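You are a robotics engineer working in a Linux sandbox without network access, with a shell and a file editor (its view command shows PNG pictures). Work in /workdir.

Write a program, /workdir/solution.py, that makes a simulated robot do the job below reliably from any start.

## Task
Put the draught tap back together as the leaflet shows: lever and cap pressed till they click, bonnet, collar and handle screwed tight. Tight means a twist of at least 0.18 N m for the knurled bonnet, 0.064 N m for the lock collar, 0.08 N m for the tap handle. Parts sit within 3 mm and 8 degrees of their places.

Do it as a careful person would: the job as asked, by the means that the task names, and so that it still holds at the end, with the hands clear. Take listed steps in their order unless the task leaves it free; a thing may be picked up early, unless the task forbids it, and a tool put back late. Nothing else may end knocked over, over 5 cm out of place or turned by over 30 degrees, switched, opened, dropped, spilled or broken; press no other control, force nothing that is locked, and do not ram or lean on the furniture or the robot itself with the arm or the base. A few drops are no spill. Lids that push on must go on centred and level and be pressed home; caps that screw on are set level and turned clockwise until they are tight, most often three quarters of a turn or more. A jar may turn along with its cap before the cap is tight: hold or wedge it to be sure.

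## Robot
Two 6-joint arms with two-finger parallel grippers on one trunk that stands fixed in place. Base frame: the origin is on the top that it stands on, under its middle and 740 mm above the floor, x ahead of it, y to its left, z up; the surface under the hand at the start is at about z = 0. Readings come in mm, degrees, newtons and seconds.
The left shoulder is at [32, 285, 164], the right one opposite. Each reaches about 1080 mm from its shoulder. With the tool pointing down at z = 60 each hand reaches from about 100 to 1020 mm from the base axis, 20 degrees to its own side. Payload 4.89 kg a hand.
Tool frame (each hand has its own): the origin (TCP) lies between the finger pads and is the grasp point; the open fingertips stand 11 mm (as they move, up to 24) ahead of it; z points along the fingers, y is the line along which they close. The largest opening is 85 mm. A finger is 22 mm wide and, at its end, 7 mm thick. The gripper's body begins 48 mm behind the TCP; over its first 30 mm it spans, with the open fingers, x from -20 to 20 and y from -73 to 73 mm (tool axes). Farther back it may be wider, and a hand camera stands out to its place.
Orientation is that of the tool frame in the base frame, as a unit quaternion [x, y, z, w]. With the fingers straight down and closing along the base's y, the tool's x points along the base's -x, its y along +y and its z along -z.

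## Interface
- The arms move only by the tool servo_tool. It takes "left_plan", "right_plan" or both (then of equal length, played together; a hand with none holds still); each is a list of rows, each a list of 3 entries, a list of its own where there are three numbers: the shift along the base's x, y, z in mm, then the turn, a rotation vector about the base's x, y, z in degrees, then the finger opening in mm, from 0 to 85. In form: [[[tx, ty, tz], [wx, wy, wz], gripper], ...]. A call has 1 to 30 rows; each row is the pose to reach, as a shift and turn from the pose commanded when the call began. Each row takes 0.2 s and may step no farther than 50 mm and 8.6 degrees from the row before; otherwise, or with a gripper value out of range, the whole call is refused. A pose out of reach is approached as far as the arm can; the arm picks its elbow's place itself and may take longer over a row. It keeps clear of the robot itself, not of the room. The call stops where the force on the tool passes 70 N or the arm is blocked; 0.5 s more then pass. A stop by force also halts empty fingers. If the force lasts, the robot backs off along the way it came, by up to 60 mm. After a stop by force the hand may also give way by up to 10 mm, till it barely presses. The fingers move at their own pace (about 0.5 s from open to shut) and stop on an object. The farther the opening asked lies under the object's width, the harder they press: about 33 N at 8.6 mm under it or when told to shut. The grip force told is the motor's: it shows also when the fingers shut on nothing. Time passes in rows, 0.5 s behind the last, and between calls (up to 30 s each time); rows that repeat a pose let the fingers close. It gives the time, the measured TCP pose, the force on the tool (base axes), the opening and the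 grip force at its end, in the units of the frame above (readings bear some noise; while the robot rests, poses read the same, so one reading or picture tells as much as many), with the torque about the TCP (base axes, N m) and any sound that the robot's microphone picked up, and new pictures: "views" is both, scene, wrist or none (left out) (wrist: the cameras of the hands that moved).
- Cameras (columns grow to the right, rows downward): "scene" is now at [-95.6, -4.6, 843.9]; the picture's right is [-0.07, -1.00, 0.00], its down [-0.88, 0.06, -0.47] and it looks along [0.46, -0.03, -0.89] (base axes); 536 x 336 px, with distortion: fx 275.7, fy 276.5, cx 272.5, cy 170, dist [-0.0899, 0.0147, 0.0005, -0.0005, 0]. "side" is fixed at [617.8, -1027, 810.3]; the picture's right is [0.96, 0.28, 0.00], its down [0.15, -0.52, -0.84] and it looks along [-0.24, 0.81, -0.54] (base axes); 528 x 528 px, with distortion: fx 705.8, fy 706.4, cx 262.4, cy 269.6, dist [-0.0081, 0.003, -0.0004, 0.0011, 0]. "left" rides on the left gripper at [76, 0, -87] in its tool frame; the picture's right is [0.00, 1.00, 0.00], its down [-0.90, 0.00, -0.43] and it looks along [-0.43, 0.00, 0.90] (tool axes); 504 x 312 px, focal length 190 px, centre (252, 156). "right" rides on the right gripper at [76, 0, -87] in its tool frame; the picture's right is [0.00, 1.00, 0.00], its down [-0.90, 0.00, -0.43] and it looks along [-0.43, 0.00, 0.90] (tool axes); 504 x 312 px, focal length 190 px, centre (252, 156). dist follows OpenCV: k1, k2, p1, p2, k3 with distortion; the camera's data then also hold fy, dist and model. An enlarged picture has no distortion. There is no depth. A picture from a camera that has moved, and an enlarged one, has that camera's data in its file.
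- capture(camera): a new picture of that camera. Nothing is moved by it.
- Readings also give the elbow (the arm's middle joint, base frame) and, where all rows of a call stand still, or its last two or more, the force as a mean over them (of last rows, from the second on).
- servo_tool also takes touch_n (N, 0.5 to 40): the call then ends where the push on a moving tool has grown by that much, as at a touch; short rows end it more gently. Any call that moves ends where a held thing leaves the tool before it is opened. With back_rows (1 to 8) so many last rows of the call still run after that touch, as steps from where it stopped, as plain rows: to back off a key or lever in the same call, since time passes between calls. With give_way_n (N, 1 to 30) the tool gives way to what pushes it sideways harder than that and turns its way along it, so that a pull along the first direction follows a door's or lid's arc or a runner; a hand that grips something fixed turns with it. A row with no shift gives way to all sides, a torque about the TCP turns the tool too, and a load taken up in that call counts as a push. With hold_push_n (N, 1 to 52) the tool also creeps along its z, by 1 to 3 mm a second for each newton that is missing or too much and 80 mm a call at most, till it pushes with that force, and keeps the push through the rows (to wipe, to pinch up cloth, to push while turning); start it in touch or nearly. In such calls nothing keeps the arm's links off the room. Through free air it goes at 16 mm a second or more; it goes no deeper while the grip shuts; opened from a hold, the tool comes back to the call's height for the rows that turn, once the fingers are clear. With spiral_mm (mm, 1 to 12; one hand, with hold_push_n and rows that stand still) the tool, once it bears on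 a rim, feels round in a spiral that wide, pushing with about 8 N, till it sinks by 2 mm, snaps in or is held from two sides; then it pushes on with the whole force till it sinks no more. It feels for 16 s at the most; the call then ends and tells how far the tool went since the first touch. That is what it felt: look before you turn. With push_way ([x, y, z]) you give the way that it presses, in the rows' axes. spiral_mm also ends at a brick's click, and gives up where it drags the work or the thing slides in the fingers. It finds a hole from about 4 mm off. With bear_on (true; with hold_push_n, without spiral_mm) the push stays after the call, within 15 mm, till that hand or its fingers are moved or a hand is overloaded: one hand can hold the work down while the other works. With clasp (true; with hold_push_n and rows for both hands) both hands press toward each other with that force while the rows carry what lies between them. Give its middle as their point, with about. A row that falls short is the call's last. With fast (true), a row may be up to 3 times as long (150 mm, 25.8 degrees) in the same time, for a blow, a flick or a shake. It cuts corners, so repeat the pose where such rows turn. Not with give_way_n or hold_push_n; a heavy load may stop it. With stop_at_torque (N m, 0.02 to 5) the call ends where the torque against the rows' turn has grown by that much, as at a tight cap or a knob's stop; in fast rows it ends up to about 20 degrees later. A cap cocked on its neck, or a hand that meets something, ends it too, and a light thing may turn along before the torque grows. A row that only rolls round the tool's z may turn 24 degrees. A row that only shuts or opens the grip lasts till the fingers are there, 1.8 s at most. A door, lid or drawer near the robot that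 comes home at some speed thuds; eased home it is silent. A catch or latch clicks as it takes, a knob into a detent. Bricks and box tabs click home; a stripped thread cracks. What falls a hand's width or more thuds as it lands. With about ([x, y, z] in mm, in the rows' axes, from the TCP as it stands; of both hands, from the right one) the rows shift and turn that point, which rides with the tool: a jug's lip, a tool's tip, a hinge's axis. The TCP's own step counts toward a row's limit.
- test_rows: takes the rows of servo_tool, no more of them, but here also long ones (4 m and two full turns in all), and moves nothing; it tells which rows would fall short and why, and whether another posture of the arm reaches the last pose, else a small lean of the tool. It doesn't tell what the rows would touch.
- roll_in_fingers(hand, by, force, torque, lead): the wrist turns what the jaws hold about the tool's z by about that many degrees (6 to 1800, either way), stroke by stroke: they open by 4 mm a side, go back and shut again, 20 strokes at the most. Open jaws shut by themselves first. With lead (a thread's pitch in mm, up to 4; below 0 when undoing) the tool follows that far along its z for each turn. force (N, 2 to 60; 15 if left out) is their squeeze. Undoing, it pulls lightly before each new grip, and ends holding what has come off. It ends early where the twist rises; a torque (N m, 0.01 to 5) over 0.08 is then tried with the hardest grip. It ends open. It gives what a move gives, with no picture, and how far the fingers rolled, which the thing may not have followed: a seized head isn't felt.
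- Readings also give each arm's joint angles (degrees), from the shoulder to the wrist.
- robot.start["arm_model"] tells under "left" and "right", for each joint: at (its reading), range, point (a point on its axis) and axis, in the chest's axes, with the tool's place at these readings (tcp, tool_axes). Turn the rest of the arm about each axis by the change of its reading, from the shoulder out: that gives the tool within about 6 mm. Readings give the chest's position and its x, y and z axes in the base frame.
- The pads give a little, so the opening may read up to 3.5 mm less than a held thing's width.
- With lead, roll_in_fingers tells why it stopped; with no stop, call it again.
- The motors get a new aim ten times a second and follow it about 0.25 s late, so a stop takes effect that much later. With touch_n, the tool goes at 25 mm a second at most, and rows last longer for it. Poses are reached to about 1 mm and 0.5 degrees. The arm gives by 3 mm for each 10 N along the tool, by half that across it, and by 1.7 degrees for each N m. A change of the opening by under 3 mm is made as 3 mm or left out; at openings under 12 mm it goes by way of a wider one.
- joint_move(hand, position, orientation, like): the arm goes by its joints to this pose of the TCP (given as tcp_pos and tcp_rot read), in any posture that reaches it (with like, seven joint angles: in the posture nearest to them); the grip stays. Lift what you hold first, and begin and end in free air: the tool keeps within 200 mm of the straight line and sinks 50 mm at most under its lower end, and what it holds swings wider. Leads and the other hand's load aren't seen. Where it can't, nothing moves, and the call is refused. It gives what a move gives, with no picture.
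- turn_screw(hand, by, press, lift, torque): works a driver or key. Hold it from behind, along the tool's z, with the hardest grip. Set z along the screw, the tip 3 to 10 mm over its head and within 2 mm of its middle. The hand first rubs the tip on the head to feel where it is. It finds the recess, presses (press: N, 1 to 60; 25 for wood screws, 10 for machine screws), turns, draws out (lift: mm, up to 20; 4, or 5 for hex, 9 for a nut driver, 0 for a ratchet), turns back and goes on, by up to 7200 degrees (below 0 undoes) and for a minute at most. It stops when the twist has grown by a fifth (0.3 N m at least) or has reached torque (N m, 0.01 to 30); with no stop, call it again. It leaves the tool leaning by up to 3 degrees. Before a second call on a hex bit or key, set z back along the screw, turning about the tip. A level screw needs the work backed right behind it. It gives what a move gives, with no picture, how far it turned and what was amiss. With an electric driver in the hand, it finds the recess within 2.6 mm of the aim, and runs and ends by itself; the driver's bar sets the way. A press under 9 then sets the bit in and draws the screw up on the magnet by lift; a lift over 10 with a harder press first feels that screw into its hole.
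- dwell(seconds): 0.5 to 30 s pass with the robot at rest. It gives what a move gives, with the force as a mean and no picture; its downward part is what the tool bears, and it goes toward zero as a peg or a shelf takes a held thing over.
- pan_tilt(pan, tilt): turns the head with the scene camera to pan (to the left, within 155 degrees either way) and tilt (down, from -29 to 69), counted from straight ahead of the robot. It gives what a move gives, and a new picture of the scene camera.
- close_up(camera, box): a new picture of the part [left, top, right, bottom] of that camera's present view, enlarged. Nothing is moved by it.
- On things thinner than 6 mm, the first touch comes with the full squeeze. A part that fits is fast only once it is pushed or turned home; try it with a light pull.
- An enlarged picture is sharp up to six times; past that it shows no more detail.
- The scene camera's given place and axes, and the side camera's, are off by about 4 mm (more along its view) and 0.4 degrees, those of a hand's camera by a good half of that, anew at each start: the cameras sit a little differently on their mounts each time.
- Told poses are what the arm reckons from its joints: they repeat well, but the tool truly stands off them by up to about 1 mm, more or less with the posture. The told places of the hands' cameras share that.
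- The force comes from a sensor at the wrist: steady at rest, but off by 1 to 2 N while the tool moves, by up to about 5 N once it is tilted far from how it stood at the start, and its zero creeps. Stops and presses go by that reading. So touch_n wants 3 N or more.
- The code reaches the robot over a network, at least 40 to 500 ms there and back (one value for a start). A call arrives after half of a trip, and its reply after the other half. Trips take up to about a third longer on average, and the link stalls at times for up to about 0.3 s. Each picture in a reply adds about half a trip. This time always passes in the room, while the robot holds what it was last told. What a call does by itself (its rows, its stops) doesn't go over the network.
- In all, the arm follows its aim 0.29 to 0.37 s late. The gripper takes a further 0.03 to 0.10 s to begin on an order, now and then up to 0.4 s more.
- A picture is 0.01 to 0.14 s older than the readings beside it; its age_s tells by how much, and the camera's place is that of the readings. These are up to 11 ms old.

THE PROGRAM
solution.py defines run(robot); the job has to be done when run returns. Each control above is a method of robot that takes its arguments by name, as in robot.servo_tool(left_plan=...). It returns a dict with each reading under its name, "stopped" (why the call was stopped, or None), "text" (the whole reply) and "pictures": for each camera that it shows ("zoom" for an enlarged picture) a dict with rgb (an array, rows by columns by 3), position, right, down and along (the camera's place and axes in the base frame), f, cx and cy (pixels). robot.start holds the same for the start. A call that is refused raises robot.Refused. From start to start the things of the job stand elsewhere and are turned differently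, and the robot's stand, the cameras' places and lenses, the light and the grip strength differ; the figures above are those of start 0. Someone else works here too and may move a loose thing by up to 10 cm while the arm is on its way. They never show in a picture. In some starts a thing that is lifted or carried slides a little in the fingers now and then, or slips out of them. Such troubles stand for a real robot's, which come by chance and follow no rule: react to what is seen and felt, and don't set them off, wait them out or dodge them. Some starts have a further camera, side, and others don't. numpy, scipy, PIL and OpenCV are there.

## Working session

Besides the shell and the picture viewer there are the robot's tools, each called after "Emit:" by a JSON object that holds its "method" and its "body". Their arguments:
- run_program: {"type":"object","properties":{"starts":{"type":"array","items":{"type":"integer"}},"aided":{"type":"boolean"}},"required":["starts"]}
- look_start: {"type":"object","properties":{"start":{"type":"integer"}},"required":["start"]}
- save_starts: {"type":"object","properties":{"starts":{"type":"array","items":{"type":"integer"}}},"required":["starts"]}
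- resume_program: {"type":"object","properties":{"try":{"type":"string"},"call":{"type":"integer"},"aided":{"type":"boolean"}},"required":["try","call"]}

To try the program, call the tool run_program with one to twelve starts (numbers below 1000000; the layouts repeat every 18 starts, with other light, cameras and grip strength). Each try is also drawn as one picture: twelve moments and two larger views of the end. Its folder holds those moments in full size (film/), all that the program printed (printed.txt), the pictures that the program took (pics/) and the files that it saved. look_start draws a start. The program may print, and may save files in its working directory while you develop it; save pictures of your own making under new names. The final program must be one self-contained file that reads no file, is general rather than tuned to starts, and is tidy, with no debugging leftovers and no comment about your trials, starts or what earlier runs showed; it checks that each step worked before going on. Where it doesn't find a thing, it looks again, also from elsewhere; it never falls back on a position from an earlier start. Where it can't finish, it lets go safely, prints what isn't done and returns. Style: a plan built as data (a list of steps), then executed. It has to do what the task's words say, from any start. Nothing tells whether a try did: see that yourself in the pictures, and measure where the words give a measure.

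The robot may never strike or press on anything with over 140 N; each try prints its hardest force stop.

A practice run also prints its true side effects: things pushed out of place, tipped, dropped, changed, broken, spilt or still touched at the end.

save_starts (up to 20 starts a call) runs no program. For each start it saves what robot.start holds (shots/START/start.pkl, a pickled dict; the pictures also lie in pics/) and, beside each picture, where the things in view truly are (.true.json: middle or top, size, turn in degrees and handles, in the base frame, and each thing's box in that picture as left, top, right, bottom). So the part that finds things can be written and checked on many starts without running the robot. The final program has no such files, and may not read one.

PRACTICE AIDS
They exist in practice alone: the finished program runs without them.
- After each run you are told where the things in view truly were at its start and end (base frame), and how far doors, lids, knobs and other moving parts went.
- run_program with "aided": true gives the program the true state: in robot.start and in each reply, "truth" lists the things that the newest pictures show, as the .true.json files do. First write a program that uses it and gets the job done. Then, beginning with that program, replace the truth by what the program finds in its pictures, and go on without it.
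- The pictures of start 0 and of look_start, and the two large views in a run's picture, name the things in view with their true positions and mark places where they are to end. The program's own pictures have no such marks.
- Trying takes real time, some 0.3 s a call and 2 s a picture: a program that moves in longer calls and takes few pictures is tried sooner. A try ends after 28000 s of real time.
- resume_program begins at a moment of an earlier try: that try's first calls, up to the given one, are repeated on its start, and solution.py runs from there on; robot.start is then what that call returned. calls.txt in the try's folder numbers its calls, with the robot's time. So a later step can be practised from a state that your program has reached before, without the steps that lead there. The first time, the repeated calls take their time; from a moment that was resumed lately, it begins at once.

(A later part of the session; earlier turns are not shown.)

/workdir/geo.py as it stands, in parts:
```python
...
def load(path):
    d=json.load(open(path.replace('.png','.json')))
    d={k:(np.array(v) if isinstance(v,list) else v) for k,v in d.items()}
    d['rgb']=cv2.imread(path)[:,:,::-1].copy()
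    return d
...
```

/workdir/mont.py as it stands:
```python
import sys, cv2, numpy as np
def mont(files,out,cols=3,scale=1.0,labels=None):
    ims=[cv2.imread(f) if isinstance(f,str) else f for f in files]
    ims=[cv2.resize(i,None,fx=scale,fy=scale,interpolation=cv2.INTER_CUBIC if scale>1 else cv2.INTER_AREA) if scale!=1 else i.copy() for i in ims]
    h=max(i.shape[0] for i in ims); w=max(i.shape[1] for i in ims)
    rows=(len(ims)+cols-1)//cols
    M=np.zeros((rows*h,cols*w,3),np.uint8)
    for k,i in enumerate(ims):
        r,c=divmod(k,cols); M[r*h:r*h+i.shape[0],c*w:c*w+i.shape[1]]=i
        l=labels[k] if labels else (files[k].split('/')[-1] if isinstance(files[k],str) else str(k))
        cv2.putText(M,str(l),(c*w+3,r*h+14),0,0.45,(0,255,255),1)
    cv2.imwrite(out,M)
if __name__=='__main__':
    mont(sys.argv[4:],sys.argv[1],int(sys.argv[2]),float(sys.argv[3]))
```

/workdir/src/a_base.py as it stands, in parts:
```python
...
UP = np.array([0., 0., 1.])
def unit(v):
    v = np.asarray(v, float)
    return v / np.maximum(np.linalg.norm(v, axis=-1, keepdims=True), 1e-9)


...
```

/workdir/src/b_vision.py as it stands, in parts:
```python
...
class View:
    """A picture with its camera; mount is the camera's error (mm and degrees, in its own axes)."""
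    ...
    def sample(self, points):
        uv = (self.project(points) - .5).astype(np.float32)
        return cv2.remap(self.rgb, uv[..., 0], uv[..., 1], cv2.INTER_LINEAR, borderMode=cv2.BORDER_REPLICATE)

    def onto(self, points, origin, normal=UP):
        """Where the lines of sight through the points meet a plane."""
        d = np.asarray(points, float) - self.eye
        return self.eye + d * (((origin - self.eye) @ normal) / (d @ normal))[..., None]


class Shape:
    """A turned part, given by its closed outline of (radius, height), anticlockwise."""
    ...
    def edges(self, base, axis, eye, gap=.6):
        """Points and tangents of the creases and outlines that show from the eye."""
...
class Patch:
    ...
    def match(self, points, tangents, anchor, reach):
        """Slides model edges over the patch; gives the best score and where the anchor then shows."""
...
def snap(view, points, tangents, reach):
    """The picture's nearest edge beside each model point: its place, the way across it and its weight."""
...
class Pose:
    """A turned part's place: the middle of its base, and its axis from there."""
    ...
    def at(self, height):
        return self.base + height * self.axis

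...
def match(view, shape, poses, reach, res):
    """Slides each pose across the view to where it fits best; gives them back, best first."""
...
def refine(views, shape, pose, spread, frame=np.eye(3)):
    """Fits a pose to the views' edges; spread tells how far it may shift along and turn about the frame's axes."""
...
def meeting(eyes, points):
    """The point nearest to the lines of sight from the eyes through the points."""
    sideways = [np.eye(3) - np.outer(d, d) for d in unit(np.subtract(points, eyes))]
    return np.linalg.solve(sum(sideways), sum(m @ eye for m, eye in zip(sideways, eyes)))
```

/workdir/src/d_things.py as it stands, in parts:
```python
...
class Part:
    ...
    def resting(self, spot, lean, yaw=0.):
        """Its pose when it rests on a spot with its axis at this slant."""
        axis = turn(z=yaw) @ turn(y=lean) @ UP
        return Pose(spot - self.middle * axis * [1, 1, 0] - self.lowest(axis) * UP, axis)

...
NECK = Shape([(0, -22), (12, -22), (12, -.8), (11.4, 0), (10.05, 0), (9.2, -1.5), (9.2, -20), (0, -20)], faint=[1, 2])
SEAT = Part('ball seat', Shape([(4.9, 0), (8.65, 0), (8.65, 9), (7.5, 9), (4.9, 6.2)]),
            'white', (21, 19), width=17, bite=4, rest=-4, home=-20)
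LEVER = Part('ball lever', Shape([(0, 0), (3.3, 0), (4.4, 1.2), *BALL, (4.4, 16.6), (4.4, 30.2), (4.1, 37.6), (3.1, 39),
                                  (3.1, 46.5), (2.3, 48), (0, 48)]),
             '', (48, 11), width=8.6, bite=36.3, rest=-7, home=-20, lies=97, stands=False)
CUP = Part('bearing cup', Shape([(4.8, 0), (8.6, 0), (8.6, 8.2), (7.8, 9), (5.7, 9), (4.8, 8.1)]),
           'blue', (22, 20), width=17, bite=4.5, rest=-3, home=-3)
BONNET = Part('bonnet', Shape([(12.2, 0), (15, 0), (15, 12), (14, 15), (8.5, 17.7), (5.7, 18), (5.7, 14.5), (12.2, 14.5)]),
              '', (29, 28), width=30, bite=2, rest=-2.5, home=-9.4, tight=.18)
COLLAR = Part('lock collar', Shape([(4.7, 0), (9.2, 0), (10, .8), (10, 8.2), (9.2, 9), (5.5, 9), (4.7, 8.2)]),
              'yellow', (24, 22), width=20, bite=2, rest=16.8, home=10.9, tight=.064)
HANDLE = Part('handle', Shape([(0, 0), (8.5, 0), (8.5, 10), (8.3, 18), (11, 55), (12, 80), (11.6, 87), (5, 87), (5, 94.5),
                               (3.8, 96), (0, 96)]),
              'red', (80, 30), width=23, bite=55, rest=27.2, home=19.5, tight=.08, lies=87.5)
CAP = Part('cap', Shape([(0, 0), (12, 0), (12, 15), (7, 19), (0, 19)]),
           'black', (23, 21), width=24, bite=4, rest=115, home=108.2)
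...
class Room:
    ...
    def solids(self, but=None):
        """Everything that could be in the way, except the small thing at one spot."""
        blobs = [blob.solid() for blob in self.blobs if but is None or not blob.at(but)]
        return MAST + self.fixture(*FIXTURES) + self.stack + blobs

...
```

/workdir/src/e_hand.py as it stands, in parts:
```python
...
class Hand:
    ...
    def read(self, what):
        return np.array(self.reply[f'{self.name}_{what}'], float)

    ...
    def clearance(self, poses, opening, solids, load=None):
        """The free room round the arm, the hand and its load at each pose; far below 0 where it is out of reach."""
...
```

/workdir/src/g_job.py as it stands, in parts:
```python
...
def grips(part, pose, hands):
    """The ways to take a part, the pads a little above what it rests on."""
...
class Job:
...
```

```bash
cd /workdir && cat src/z_dev.py t8.py ov.py; cat src/x_shapes.py 2>/dev/null || cat x_shapes.py
```

```text
# ================= development only
import time as _time
np.set_printoptions(precision=2, suppress=True, linewidth=200)
_n = [0]; _S = {}
def _overlay(v, shape, pose, size=260):
    P, T = shape.edges(pose.base, pose.axis, v.eye, gap=1.2)
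    uv = v.project(P); lo, hi = uv.min(0), uv.max(0); c = (lo + hi) / 2; half = (hi - lo).max() * .7; k = size / 2 / half
    A = np.array([[k, 0, size / 2 - k * (c[0] - .5)], [0, k, size / 2 - k * (c[1] - .5)]])
    im = cv2.warpAffine((255 * (v.rgb[:, :, ::-1] / 255.) ** .6).astype(np.uint8), A, (size, size), flags=cv2.INTER_CUBIC)
    for q in (uv - c) * k + size / 2: cv2.circle(im, (int(q[0] * 8), int(q[1] * 8)), 6, (0, 0, 255), -1, cv2.LINE_AA, 3)
    return im
def _save(tag, v, shape, pose):
    _n[0] += 1
    im = _overlay(v, shape, pose) if pose else cv2.resize(v.rgb[:, :, ::-1], (260, 161))
    cv2.putText(im, f'{pose.score:.2f}' if pose else 'none', (2, im.shape[0] - 5), 0, .5, (0, 255, 0), 1)
    cv2.imwrite(f'o{_n[0]:02d}_{tag}.png', im)
def _p(pose, part=None):
    return f'mid {pose.at(part.middle if part else 0)} slant {slant(pose.axis):.1f} yaw {bearing(pose.axis):.0f} score {pose.score:.2f}' if pose else 'None'
def _log(*a): print(f"[{_S['calls']} t{_S['clock']:.0f}]", *a, flush=True)
def _wrap(name, after):
    f = globals()[name]
    def g(*a):
        r = f(*a); after(r, *a); return r
    globals()[name] = g
def _a1(r, view, part, spot, reach): _log('pick_out', part.name, spot, reach, _p(r, part)); _save('pick', view, part.shape, r)
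def _a2(r, first, second, part, pose): _log('pin_down', _p(r, part)); _save('pin', second, part.shape, r)
def _a3(r, view, part, pose, rot):
    _log('in_fingers shift', (r.at(part.middle) - pose.at(part.middle)) @ rot, 'lean %.1f' % (lean_in_hand(r.axis @ rot) - lean_in_hand(pose.axis @ rot)), 'score %.2f' % r.score); _save('hold', view, part.shape, r)
_wrap('pick_out', _a1); _wrap('pin_down', _a2); _wrap('in_fingers', _a3)
def _method(cls, name, after):
    f = getattr(cls, name)
    def g(self, *a, **k):
        r = f(self, *a, **k); after(self, r, *a, **k); return r
    setattr(cls, name, g)
def _st(h): return f"F {h.read('ft_force')} Tz {h.read('ft_torque')[2]:.2f} w {h.read('width')} gf {h.read('finger_force')}"
_method(Job, 'measure_neck', lambda s, r, n: _log('neck', n, s.hand.neck, 'mount', s.hand.mount))
_method(Job, 'survey', lambda s, r, *a: _log('survey', {k: (v[0][:2], v[1]) for k, v in s.room.places.items()}, len(s.room.blobs)))
_method(Job, 'scan', lambda s, r, spot: _log('scan', spot, len(s.room.blobs)))
_method(Job, 'take', lambda s, r, *a: _log('took', s.hand.name, 'yaw %.0f' % s.hand.yaw(s.hand.pos, s.hand.rot), 'lean %.0f' % lean_in_hand(s.hand.held.axis), s.hand.held.base, _st(s.hand)))
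_method(Job, 'put_down', lambda s, r: _log('put down', s.hand.pos))
_method(Job, 'set_on', lambda s, r, p: _log('set on %.2f (rest %.1f)' % (s.height(), p.rest), 'off', (s.hand.held.out_of(*s.hand.measured()).base - s.hand.neck)[:2], _st(s.hand)))
_method(Job, 'press', lambda s, r, p: _log('pressed %.2f' % s.height(), s.hand.heard, _st(s.hand)))
_method(Job, 'twist', lambda s, r, a, st, **k: a > 0 and _log('  twist %.0f' % r[0], r[1], 'h %.1f' % s.height(), _st(s.hand), s.hand.reply['stopped'] and s.hand.reply['stopped'][-60:] or ''))
_refine = refine
def refine(views, shape, *a):
    r = _refine(views, shape, *a); _S.setdefault('fits', []).append((views[-1], shape, r)); return r
def _on(s, r, part):
    v, sh, fit = max([f for f in _S['fits'] if f[0] is _S['fits'][-1][0]], key=lambda f: f[2].score)
    _log('on_tap', r and round(r - part.home, 2), 'score %.2f' % fit.score, 'off', (fit.base - s.hand.neck)[:2], 'slant %.1f' % slant(fit.axis)); _save('tap', v, sh, fit)
_method(Job, 'on_tap', _on)
class _Spy:
    def __init__(s, robot): s.r = robot; s.start = robot.start; s.Refused = robot.Refused; _S.update(calls=0, clock=0)
    def __getattr__(s, name):
        def g(**k):
            r = getattr(s.r, name)(**k); _S['calls'] += 1; _S['clock'] = r.get('clock', _S['clock'])
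            odd = [l for l in r['text'].splitlines() if any(w in l for w in ('heard', 'out of reach', 'fall short', 'left the', 'slip', 'spiral'))]
            if r.get('stopped') and 'touch_n' not in k and 'stop_at_torque' not in k: odd.append(r['stopped'])
            if odd: _log('   !', name, ' | '.join(odd)[:260])
            return r
        return g
_run = run
def run(robot):
    t = _time.time(); _run(_Spy(robot)); _log('real %.0f s, cpu %.0f s' % (_time.time() - t, _time.process_time()))
import pickle,sys
for f in 'a_base b_vision c_map d_things'.split(): exec(open(f'src/{f}.py').read())
from mont import mont
np.set_printoptions(precision=2,suppress=True)
mount,data=pickle.load(open('runs/024_start26/shapes.pkl','rb'))
ims=[]
for part in (SEAT,CUP,COLLAR,BONNET,CAP,HANDLE,LEVER):
    base,axis,pics=data[part.name]
    for k in (0,1,4,5):
        v=View(pics[min(k,len(pics)-1)],mount); mid=base+axis*part.middle
        n=unit(v.eye-mid); r=unit(np.cross(UP,n)); u=np.cross(n,r); half=max(part.middle,part.shape.radius)*1.25
        t=np.linspace(-half,half,280); G=mid+t[None,:,None]*r-t[:,None,None]*u
        ims.append((255*(v.sample(G)[:,:,::-1]/255.)**.6).astype(np.uint8))
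mont([ims[j*4+i] for i in range(4) for j in range(7)],'v/a.png',7,1)
import sys,glob
from mont import mont
d=sorted(glob.glob('runs/*'+sys.argv[1]))[-1]; f=sorted(glob.glob(d+'/o[0-9]*.png'),key=lambda s:int(s.split('/o')[-1].split('_')[0]))
f=eval('f['+(sys.argv[2] if len(sys.argv)>2 else ':')+']')
mont(f,'v/a.png',min(len(f),int(sys.argv[3]) if len(sys.argv)>3 else 7),float(sys.argv[4]) if len(sys.argv)>4 else 1)

def _run(robot):
    import pickle
    job=Job(robot); job.find_tap(); job.measure_neck('right'); hand=job.hand; data={}
    for part in (SEAT,CUP,COLLAR,BONNET,CAP,HANDLE,LEVER):
        job.hands={'right':hand}
        v,pose=job.find(part); mid=pose.at(part.middle); views=[v.pic]; used=[]
        for pitch in (0,0,0,-35,-35):
            opts=[]
            for yaw in range(0,360,20):
              for d in (0,30,70):
                rot=aim(yaw,pitch); pos=mid-rot[:,2]*(42+part.middle+d)
                hid=not job.room.in_sight(pos+rot@hand.camera,mid,job.room.solids(mid))
                opts.append(Option(d*2+500*hid+300*sum(np.cos(np.radians(yaw-u))>.3 for u,p in used if p==pitch),hand,pos,rot)); opts[-1].yaw=yaw
            o=job.go_to(opts,50)
            if o: used.append((o.yaw,pitch)); views.append(hand.look(mid,5+max(part.middle,14)).pic)
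        data[part.name]=(pose.base,pose.axis,views)
    pickle.dump((hand.mount,data),open('shapes.pkl','wb'))
```

```bash
cd /workdir && python t8.py && cat mont.py && ls start0/pics runs/024_start26 | head -80
```

```text
import sys, cv2, numpy as np
def mont(files,out,cols=3,scale=1.0,labels=None):
    ims=[cv2.imread(f) if isinstance(f,str) else f for f in files]
    ims=[cv2.resize(i,None,fx=scale,fy=scale,interpolation=cv2.INTER_CUBIC if scale>1 else cv2.INTER_AREA) if scale!=1 else i.copy() for i in ims]
    h=max(i.shape[0] for i in ims); w=max(i.shape[1] for i in ims)
    rows=(len(ims)+cols-1)//cols
    M=np.zeros((rows*h,cols*w,3),np.uint8)
    for k,i in enumerate(ims):
        r,c=divmod(k,cols); M[r*h:r*h+i.shape[0],c*w:c*w+i.shape[1]]=i
        l=labels[k] if labels else (files[k].split('/')[-1] if isinstance(files[k],str) else str(k))
        cv2.putText(M,str(l),(c*w+3,r*h+14),0,0.45,(0,255,255),1)
    cv2.imwrite(out,M)
if __name__=='__main__':
    mont(sys.argv[4:],sys.argv[1],int(sys.argv[2]),float(sys.argv[3]))
runs/024_start26:
calls.txt
film
film.png
o01_pick.png
o02_pick.png
o03_pick.png
o04_pick.png
o05_pick.png
o06_pick.png
o07_pick.png
pics
printed.txt
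shapes.pkl
solution.py

start0/pics:
000_left.json
000_left.png
000_right.json
000_right.png
000_scene.json
000_scene.png
000_side.json
000_side.png
```

View /workdir/v/a.png

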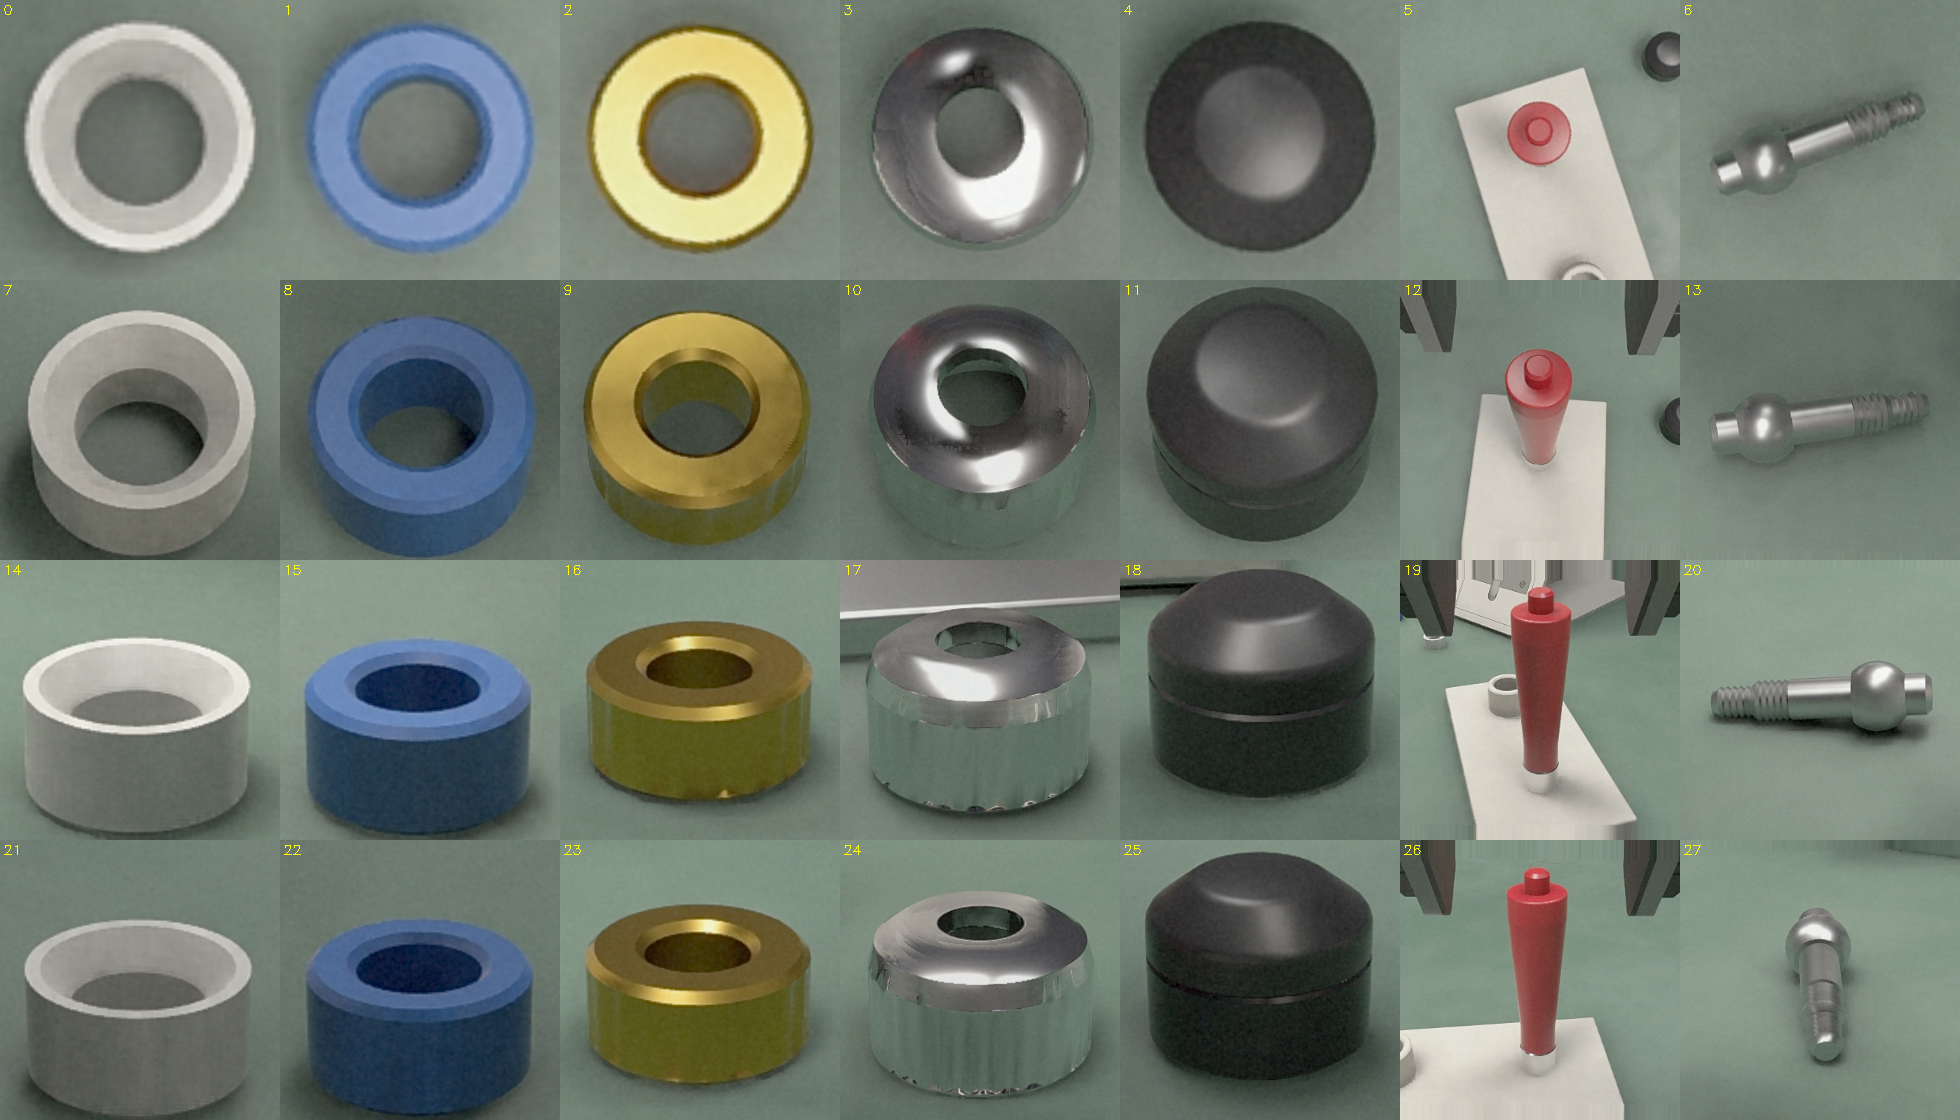

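```bash
cd /workdir && cat > t9.py <<'EOF'
import pickle,sys
for f in 'a_base b_vision c_map d_things'.split(): exec(open(f'src/{f}.py').read())
from mont import mont
np.set_printoptions(precision=2,suppress=True,linewidth=200)
mount,data=pickle.load(open('runs/024_start26/shapes.pkl','rb'))
M={
 'ball seat':(lambda a,b,c,d,e:[(a,0),(b,0),(b,c),(d,c),(a,e)],[5.2,8.6,9,7.5,5.2],()),
 'bearing cup':(lambda a,b,c,d,e,f,g:[(a,0),(b,0),(b,c),(d,e),(f,e),(a,g)],[4.8,8.6,8.2,7.8,9,5.7,8.1],()),
 'lock collar':(lambda a,b,c,d,e,f,g,h:[(a,0),(d,0),(b,h),(b,c),(d,e),(f,e),(a,g)],[4.7,10,8.2,9.2,9,5.5,8.2,.8],()),
 'bonnet':(lambda a,b,c,d,e,f,g,h,i:[(12.2,0),(14.3,0),(a,.7),(a,b),(c,d),(e,f),(g,h),(g,i),(12.2,i)],[15,12,14,15,8.5,17.7,5.7,18,15],()),
 'cap':(lambda a,b,c,d,e,f:[(0,0),(a,0),(a,b),(c,d),(e,f),(0,f+.5)],[11.8,14,10,16,6.5,18.5],()),
 'handle':(lambda a,b,c,d,e,f,g,h,i,j,k,l:[(0,0),(a,0),(a,b),(c,b+.3),(d,35),(e,60),(f,80),(g,h),(i,j),(k,j),(k,l-1),(k-1,l),(0,l)],[7.5,12,8,9,11,12,12,86,11,88,4.7,96],()),
}
ims=[]
for part in (SEAT,CUP,COLLAR,BONNET,CAP,HANDLE):
    base,axis,pics=data[part.name]; views=[View(p,mount) for p in pics]
    mk,p0,faint=M[part.name]; p0=np.array(p0,float); floor=10 if part is HANDLE else 0
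    sh=Shape(mk(*p0),faint)
    base=base*[1,1,0]+floor*UP
    poses=[match(v,sh,[Pose(base,UP)],4,.15)[0] for v in views]
    mid=meeting([v.eye for v in views],[p.at(part.middle) for p in poses]); print(part.name,'tri base',mid-part.middle*UP)
    base=mid-part.middle*UP; offs=np.array([v.onto(p.at(part.middle),mid,unit(v.eye-mid))-mid for v,p in zip(views,poses)])
    x=np.r_[p0,base,offs.ravel()]; n=len(p0)
    for reach in (1.2,1,.8,.6,.5,.4,.3,.3):
        sh=Shape(mk(*x[:n]),faint); rec=[]
        for k,v in enumerate(views):
            b=x[n:n+3]+x[n+3+3*k:n+6+3*k]
            P,T=sh.edges(b,UP,v.eye,gap=.4); F,N,W=snap(v,P,T,reach)
            L=P-b; rz=np.c_[np.hypot(L[:,0],L[:,1]),L[:,2]]; th=np.arctan2(L[:,1],L[:,0])
            t=np.clip(((rz[:,None]-sh.p)*sh.step).sum(2)/(sh.step**2).sum(1),0,1)
            d=np.linalg.norm(sh.p+t[...,None]*sh.step-rz[:,None],axis=2); i=d.argmin(1); t=t[np.arange(len(i)),i]
            rec.append((i,t,th,F,N,W))
        def miss(y):
            p=np.array(mk(*y[:n]),float); st=np.roll(p,-1,0)-p; out=[]
            for k,(i,t,th,F,N,W) in enumerate(rec):
                rz=p[i]+t[:,None]*st[i]; P=y[n:n+3]+y[n+3+3*k:n+6+3*k]+np.c_[rz[:,0]*np.cos(th),rz[:,0]*np.sin(th),rz[:,1]]
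                out.append(((P-F)*N).sum(1)*W/.12*(.3 if k==0 else 1))
            return np.r_[np.concatenate(out),(y[:n]-p0)/.5,y[n+3:]/.1]
        x=least_squares(miss,x,loss='soft_l1').x
    sh=Shape(mk(*x[:n]),faint); print('  ',[tuple(np.round(q,2).tolist()) for q in sh.p]); print('   base',x[n:n+3],'offs',np.abs(x[n+3:]).max())
    for k in (1,4,5):
        k=min(k,len(views)-1); v=views[k]; b=x[n:n+3]+x[n+3+3*k:n+6+3*k]; mid=b+UP*part.middle
        nn=unit(v.eye-mid); r=unit(np.cross(UP,nn)); u=np.cross(nn,r); half=max(part.middle,part.shape.radius)*1.25
        t=np.linspace(-half,half,320); G=mid+t[None,:,None]*r-t[:,None,None]*u
        im=(255*(v.sample(G)[:,:,::-1]/255.)**.6).astype(np.uint8).copy()
        P,T=sh.edges(b,UP,v.eye,gap=1); Q=v.onto(P,mid,nn)-mid
        for a,c in zip(Q@r,-Q@u): cv2.circle(im,(int((a/half+1)*159.5*8),int((c/half+1)*159.5*8)),8,(0,255,255) if part is HANDLE else (0,0,255),-1,cv2.LINE_AA,3)
        ims.append(im)
    print('   scores',[round(refine([v],sh,Pose(x[n:n+3],UP),(1,1,.1,.1,.1,.1)).score,2) for v in views])
mont([ims[j*3+i] for i in range(3) for j in range(6)],'v/a.png',6,1)
EOF
python t9.py
```

```text
ball seat tri base [469.44 -96.4   -0.7 ]
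   [(5.19, 0.0), (8.73, 0.0), (8.73, 8.27), (7.53, 8.27), (5.19, 5.25)]
   base [469.39 -96.45   0.01] offs 0.332631777774359
   scores [0.74, 0.8, 0.8, 0.8, 0.78, 0.76]
bearing cup tri base [480.01 -21.7   -0.83]
   [(4.81, 0.0), (8.7, 0.0), (8.7, 7.59), (8.0, 8.36), (5.53, 8.36), (4.81, 7.6)]
   base [480.02 -21.68  -0.2 ] offs 0.26546521084140995
   scores [0.72, 0.71, 0.69, 0.67, 0.74, 0.74]
lock collar tri base [235.73  27.32  -0.83]
   [(4.74, 0.0), (9.21, 0.0), (9.99, -0.03), (9.99, 7.42), (9.21, 8.3), (5.53, 8.3), (4.74, 7.42)]
   base [235.71  27.32  -0.01] offs 0.2967960785538532
   scores [0.74, 0.8, 0.67, 0.82, 0.75, 0.75]
bonnet tri base [ 331.43 -120.7    -0.65]
   [(12.2, 0.0), (14.3, 0.0), (15.04, 0.7), (15.04, 11.19), (14.0, 15.8), (8.5, 17.7), (5.69, 17.83), (5.69, 14.88), (12.2, 14.88)]
   base [ 331.45 -120.71   -0.77] offs 0.3849858066297948
   scores [0.52, 0.58, 0.64, 0.65, 0.65, 0.64]
cap tri base [ 311.36 -256.92   -0.96]
   [(0.0, 0.0), (11.9, 0.0), (11.9, 12.93), (10.69, 14.5), (6.56, 17.46), (0.0, 17.96)]
   base [ 311.34 -256.85   -0.08] offs 0.3593600418157089
   scores [0.74, 0.63, 0.65, 0.59, 0.57, 0.63]
handle tri base [ 391.74 -276.9     8.5 ]
   [(0.0, 0.0), (7.62, 0.0), (7.62, 11.76), (7.72, 12.06), (8.46, 35.0), (10.36, 60.0), (11.68, 80.0), (11.65, 87.54), (11.5, 87.94), (4.84, 87.94), (4.84, 95.21), (3.84, 96.21), (0.0, 96.21)]
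   base [ 391.45 -277.      8.98] offs 0.47080796209276843
   scores [0.53, 0.51, 0.44, 0.52, 0.56, 0.54]
```

View /workdir/v/a.png

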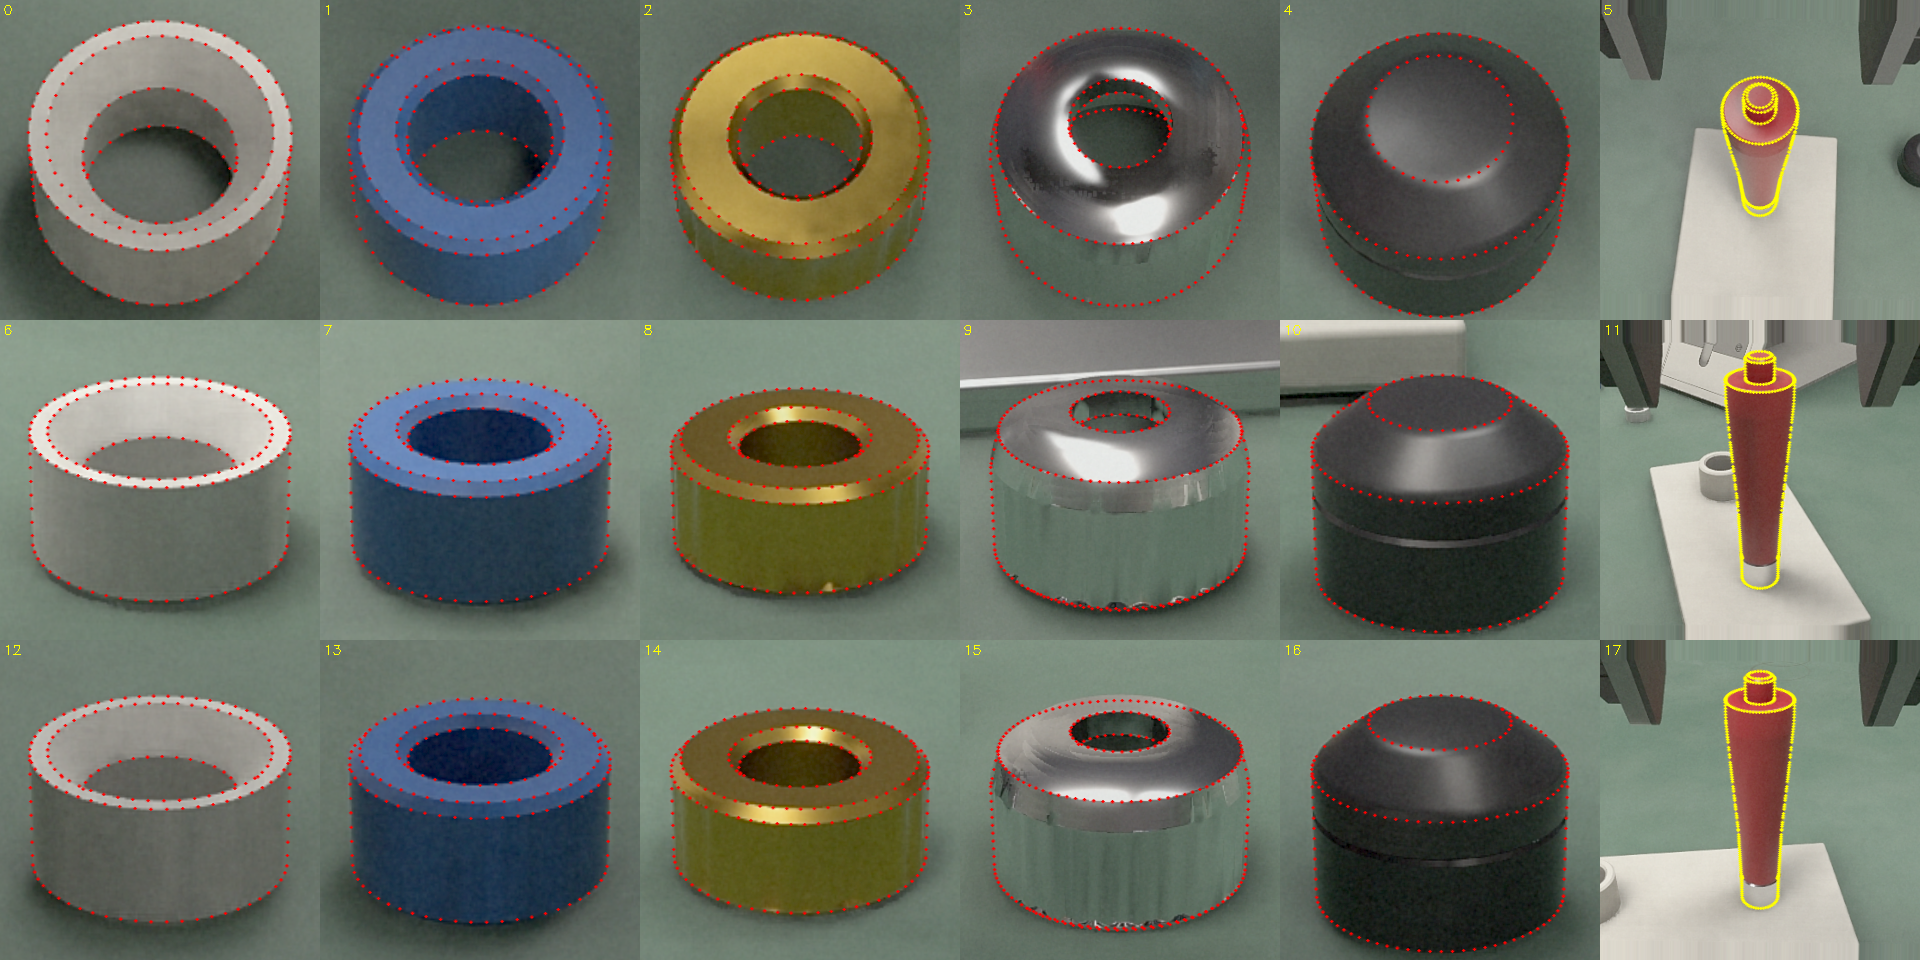

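```bash
cd /workdir && cat runs/024_start26/printed.txt | head -20; echo; cat runs/023_start18/printed.txt | head -60
```

```text
[9 t8] survey {'leaflet': (array([516.5,  52.5]), np.float64(0.0)), 'tap': (array([318.5, -35.5]), np.float64(0.0)), 'board': (array([ 404.5, -253.5]), np.float64(57.0))} 7
[30 t40] neck right [325.11 -30.69 118.5 ] mount [-0.31  1.63 -3.25  0.02  0.05  0.21]
[33 t43] pick_out ball seat [467.64 -95.46   0.  ] 28 mid [469.53 -96.69   6.82] slant 0.5 yaw -23 score 0.64
[52 t68] pick_out bearing cup [477.3  -20.91   0.  ] 28 mid [480.09 -21.79   6.46] slant 0.4 yaw 52 score 0.59
[71 t94] pick_out lock collar [234.45  28.86   0.  ] 28 mid [235.62  27.15   4.59] slant 1.0 yaw 99 score 0.76
[90 t122] pick_out bonnet [ 334.19 -119.94    0.  ] 28 mid [ 331.61 -120.84    8.24] slant 0.7 yaw -82 score 0.46
[104 t139]    ! test_rows right hand would fall short: row 3, 4, 5, 6, 7, 8, 9 (row 3: the arm would meet the robot's body; short by 4.0 mm and 8.0 degrees; another posture of the arm reaches the last pose)
[111 t150] pick_out cap [ 311.95 -256.88    0.  ] 28 mid [ 311.26 -257.07    5.01] slant 0.5 yaw 68 score 0.69
[121 t161]    ! test_rows right hand would fall short: row 5, 6, 7, 8, 9 (row 5: the arm would meet the robot's body; short by 5.0 mm and 11.0 degrees; another posture of the arm reaches the last pose)
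[130 t173] pick_out handle [ 399.75 -281.1    10.  ] 28 mid [ 390.36 -277.64   57.09] slant 1.6 yaw 25 score 0.57
[143 t187]    ! test_rows right hand would fall short: row 3, 4, 5, 6, 7, 8, 9 (row 3: the arm would meet the robot's body; short by 13.0 mm and 16.0 degrees; another posture of the arm reaches the last pose)
[149 t196] pick_out ball lever [199.61 -55.86   0.  ] 28 mid [196.91 -59.14   4.62] slant 97.0 yaw -157 score 0.46
[159 t207]    ! test_rows right hand would fall short: row 9, 10 (row 9: the arm would meet the robot's body; short by 12.0 mm and 1.0 degrees; no clear posture reaches the last pose from here; it does with the tool turned by [2.0, -12.0, -9.0] degrees about the base axes)
[160 t207]    ! test_rows right hand would fall short: row 9, 10 (row 9: the arm would meet the robot's body; short by 15.0 mm and 0.0 degrees; no clear posture reaches the last pose from here; it does with the tool turned by [2.0, -12.0, -9.0] degrees about the base axes)
[164 t211]    ! test_rows right hand would fall short: row 5, 6, 7, 8, 9, 10 (row 5: the arm would meet the robot's body; short by 8.0 mm and 14.0 degrees; another posture of the arm reaches the last pose)
[167 t216] real 206 s, cpu 9 s

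[9 t7] survey {'leaflet': (array([520.5,  86.5]), np.float64(-6.0)), 'tap': (array([314.5, -31.5]), np.float64(0.0)), 'board': (array([ 492.5, -237.5]), np.float64(128.0))} 8
Done: find the tap.
[31 t48] neck left [325.94 -29.53 118.8 ] mount [-0.68  1.02 -1.4  -0.07 -0.29  0.24]
Done: measure the neck with the left hand.
[54 t83] neck right [325.3  -30.12 119.1 ] mount [-0.67  1.01 -1.8  -0.43  0.3  -0.29]
Done: measure the neck with the right hand.
[57 t86] pick_out ball seat [163.09  25.1    0.  ] 28 mid [162.03  24.53   7.7 ] slant 1.3 yaw -6 score 0.63
[60 t89] pin_down mid [161.89  24.44   5.19] slant 1.4 yaw -6 score 0.55
[64 t96] took right yaw 195 lean 1 [-0.32 -0.   28.01] F [-0.2 -0.1 -0.1] Tz -0.01 w 17.2 gf 23.7
[67 t98] in_fingers shift [-0.42  0.1   1.26] lean 0.1 score 0.59
[71 t105] set on -4.88 (rest -4.0) off [0.16 0.33] F [-1.  -0.3  3.2] Tz 0.00 w 17.2 gf 23.3
[76 t110] on_tap 1.44 score 0.55 off [-0.06  0.24] slant 2.5
Done: drop in the ball seat.
[79 t113] pick_out ball lever [ 349.77 -131.74    0.  ] 28 mid [ 352.64 -132.17    5.2 ] slant 97.1 yaw 7 score 0.54
[82 t117] pin_down mid [ 352.94 -132.18    7.47] slant 96.1 yaw 7 score 0.40
[86 t124] took right yaw 187 lean 111 [-37.74   0.     8.97] F [-0.9 -0.8 -0.6] Tz 0.01 w 8.4 gf 24.3
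[91 t133] put down [ 389.5 -325.3   58.2]
[94 t135] pick_out ball lever [ 380.28 -319.92    0.  ] 28 mid [ 379.86 -319.44    4.83] slant 97.1 yaw -30 score 0.53
[98 t145] pin_down mid [ 379.72 -319.51    2.72] slant 97.4 yaw -29 score 0.35
ball lever: the fingers met something on their way down to the ball lever; trying again
[105 t157] pick_out ball lever [ 379.86 -319.44    0.  ] 28 mid [ 379.83 -319.35    5.32] slant 97.0 yaw -30 score 0.52
[109 t164] pin_down mid [ 379.68 -319.57    2.86] slant 95.9 yaw -30 score 0.33
ball lever: the fingers met something on their way down to the ball lever; trying again
[116 t176] pick_out ball lever [ 379.83 -319.35    0.  ] 28 mid [ 379.57 -319.47    5.25] slant 97.0 yaw -30 score 0.50
[120 t184] pin_down mid [ 379.51 -319.6     3.05] slant 95.5 yaw -30 score 0.37
ball lever: the fingers met something on their way down to the ball lever; trying again
[127 t196] pick_out ball lever [ 379.57 -319.47    0.  ] 28 mid [ 379.52 -319.75    5.24] slant 97.1 yaw -30 score 0.50
[131 t203] pin_down mid [ 379.59 -319.74    3.19] slant 95.2 yaw -30 score 0.32
ball lever: the fingers met something on their way down to the ball lever; trying again
[138 t215] pick_out ball lever [ 379.52 -319.75    0.  ] 28 mid [ 379.79 -319.27    5.06] slant 97.0 yaw -30 score 0.51
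[142 t223] pin_down mid [ 379.63 -319.47    2.76] slant 96.1 yaw -29 score 0.33
ball lever: the fingers met something on their way down to the ball lever; trying again
[149 t235] pick_out ball lever [ 379.79 -319.27    0.  ] 28 mid [ 379.69 -319.47    4.97] slant 96.9 yaw -30 score 0.50
[153 t243] pin_down mid [ 379.68 -319.54    2.85] slant 95.3 yaw -30 score 0.37
ball lever: the fingers met something on their way down to the ball lever; trying again
[160 t254] pick_out ball lever [ 379.69 -319.47    0.  ] 28 mid [ 379.73 -319.4     5.09] slant 97.1 yaw -30 score 0.50
[164 t262] pin_down mid [ 379.68 -319.6     2.53] slant 95.7 yaw -30 score 0.35
ball lever: the fingers met something on their way down to the ball lever; trying again
[171 t274] pick_out ball lever [ 379.73 -319.4     0.  ] 28 mid [ 379.83 -319.6     5.14] slant 97.1 yaw -30 score 0.51
[174 t279] pin_down mid [ 379.89 -319.7     5.73] slant 96.3 yaw -29 score 0.41
[178 t286] took right yaw -29 lean -96 [30.39  0.   16.24] F [-0.1  0.  -0.4] Tz 0.00 w 8.4 gf 23.8
[183 t295] put down [ 386.5 -323.4   54.6]
[186 t299] pick_out ball lever [ 380.61 -320.08    0.  ] 28 mid [ 380.17 -319.39    5.15] slant 97.0 yaw -30 score 0.52
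[190 t307] pin_down mid [ 380.15 -319.62    2.43] slant 96.6 yaw -30 score 0.34
ball lever: the fingers met something on their way down to the ball lever; trying again
Stopped: the ball lever is not in its place. Not done: press in the ball lever; put on the bearing cup; screw on the bonnet; screw on the lock collar; screw on the handle; press on the cap; move the hands clear.
[193 t312] real 196 s, cpu 19 s
```

```bash
cd /workdir && python ov.py 023_start18 ":12" 6 1.2; ls runs/023_start18/pics | head -50
```

```text
000_left.json
000_left.png
000_right.json
000_right.png
000_scene.json
000_scene.png
000_side.json
000_side.png
006_scene.json
006_scene.png
007_zoom.json
007_zoom.png
008_zoom.json
008_zoom.png
009_zoom.json
009_zoom.png
010_zoom.json
010_zoom.png
014_zoom.json
014_zoom.png
019_zoom.json
019_zoom.png
023_zoom.json
023_zoom.png
027_zoom.json
027_zoom.png
030_zoom.json
030_zoom.png
034_zoom.json
034_zoom.png
045_zoom.json
045_zoom.png
048_zoom.json
048_zoom.png
052_zoom.json
052_zoom.png
055_zoom.json
055_zoom.png
059_zoom.json
059_zoom.png
062_zoom.json
062_zoom.png
070_zoom.json
070_zoom.png
073_zoom.json
073_zoom.png
082_zoom.json
082_zoom.png
092_zoom.json
092_zoom.png
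```

View /workdir/v/a.png

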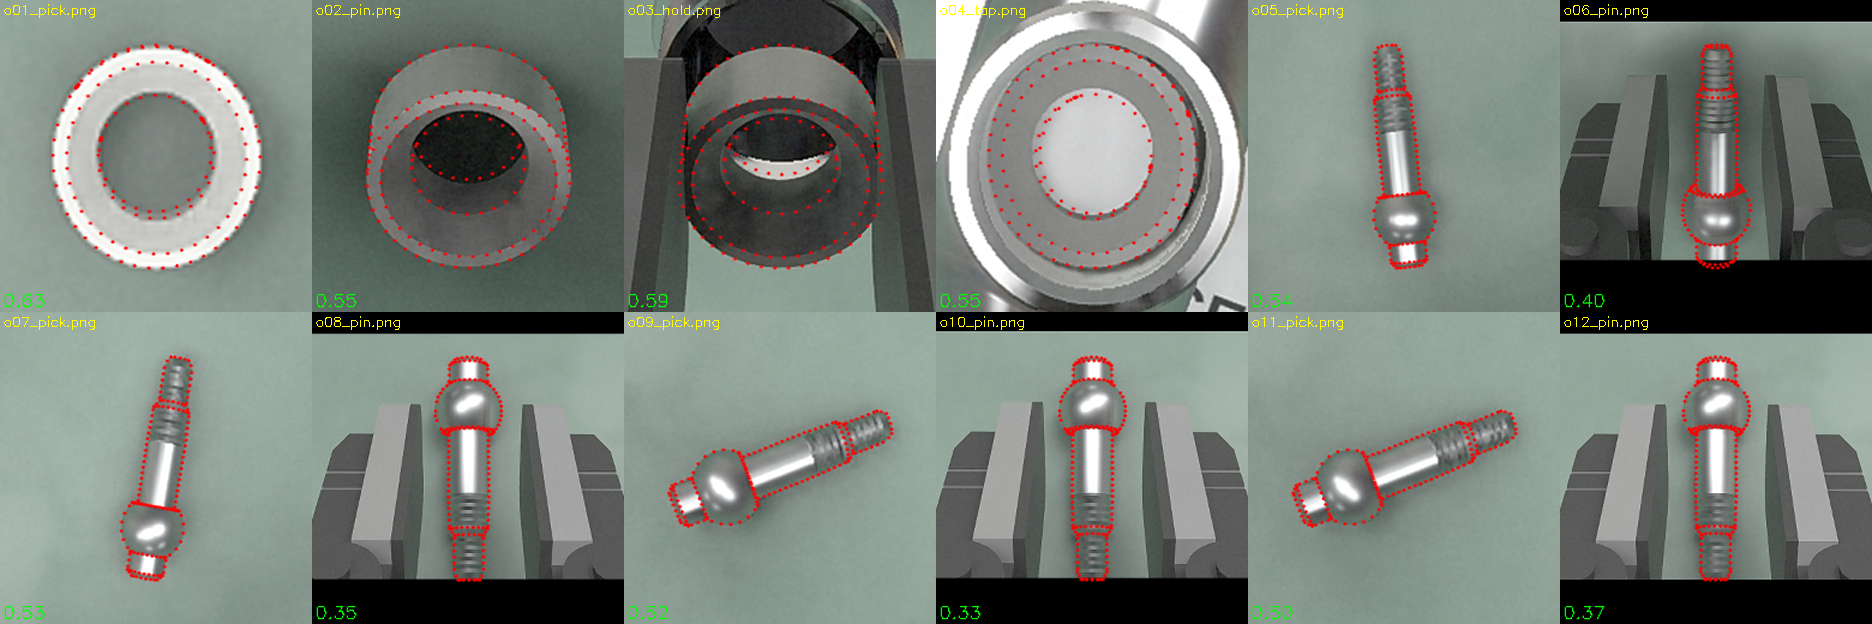

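```bash
cd /workdir && ls shots && cat > t10.py <<'EOF'
import pickle,sys
for f in 'a_base b_vision c_map d_things e_hand f_sight g_job'.split(): exec(open(f'src/{f}.py').read())
np.set_printoptions(precision=2,suppress=True,linewidth=200)
class R: start=pickle.load(open('shots/0/start.pkl','rb'))
job=Job(R); job.room.places={'leaflet': (np.array([520.5,86.5,0]),-6.), 'tap': (np.array([325,-30,0.]),0.), 'board': (np.array([503,-237.5,0]),128.)}
for spot,yaw in (((352.6,-132.2,0),7),((380,-320,0),-30)):
    pose=LEVER.resting(np.array(spot,float),97,yaw); print(pose)
    for o in grips(LEVER,pose,job.hands.values()):
        if o.cost<1000:
            h=o.hand; col=[(o.pos+UP*u,o.rot) for u in (0,12,30,55,90,130)]
            print(h.name,o.cost,o.pos,h.clearance(col,17.6,job.room.solids()),h.clearance(col,17.6,[]))
EOF
python t10.py
```

```text
0
1
10
11
12
13
14
15
16
17
2
3
4
5
6
7
8
9
Pose(base=array([ 328.96, -135.1 ,    8.91]), axis=array([ 0.99,  0.12, -0.12]), score=0.0)
left 52 [ 376.77 -129.23   24.64] [-28.37 -21.32 -10.74   3.96  24.53  48.04] [ 26.71  38.71  56.71  81.71 116.71 156.71]
right 52 [ 376.77 -129.23   24.64] [-28.37 -21.32 -10.74   3.96  24.53  48.04] [ 26.71  38.71  56.71  81.71 116.71 156.71]
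left 72 [ 380.71 -128.75   24.64] [-31.5  -24.45 -13.87   0.83  21.4   44.91] [ 26.71  38.71  56.71  81.71 116.71 156.71]
right 72 [ 380.71 -128.75   24.64] [-31.5  -24.45 -13.87   0.83  21.4   44.91] [ 26.71  38.71  56.71  81.71 116.71 156.71]
Pose(base=array([ 359.37, -308.09,    8.91]), axis=array([ 0.86, -0.5 , -0.12]), score=0.0)
left 52 [ 401.09 -332.17   24.64] [-99. -99. -99. -99. -99. -99.] [-99. -99. -99. -99. -99. -99.]
right 52 [ 401.09 -332.17   24.64] [ 26.71  38.71  56.71  81.71 116.71 152.82] [ 26.71  38.71  56.71  81.71 116.71 156.71]
left 72 [ 404.52 -334.16   24.64] [-99. -99. -99. -99. -99. -99.] [-99. -99. -99. -99. -99. -99.]
right 72 [ 404.52 -334.16   24.64] [ 26.71  38.71  56.71  81.71 116.71 151.87] [ 26.71  38.71  56.71  81.71 116.71 156.71]
```

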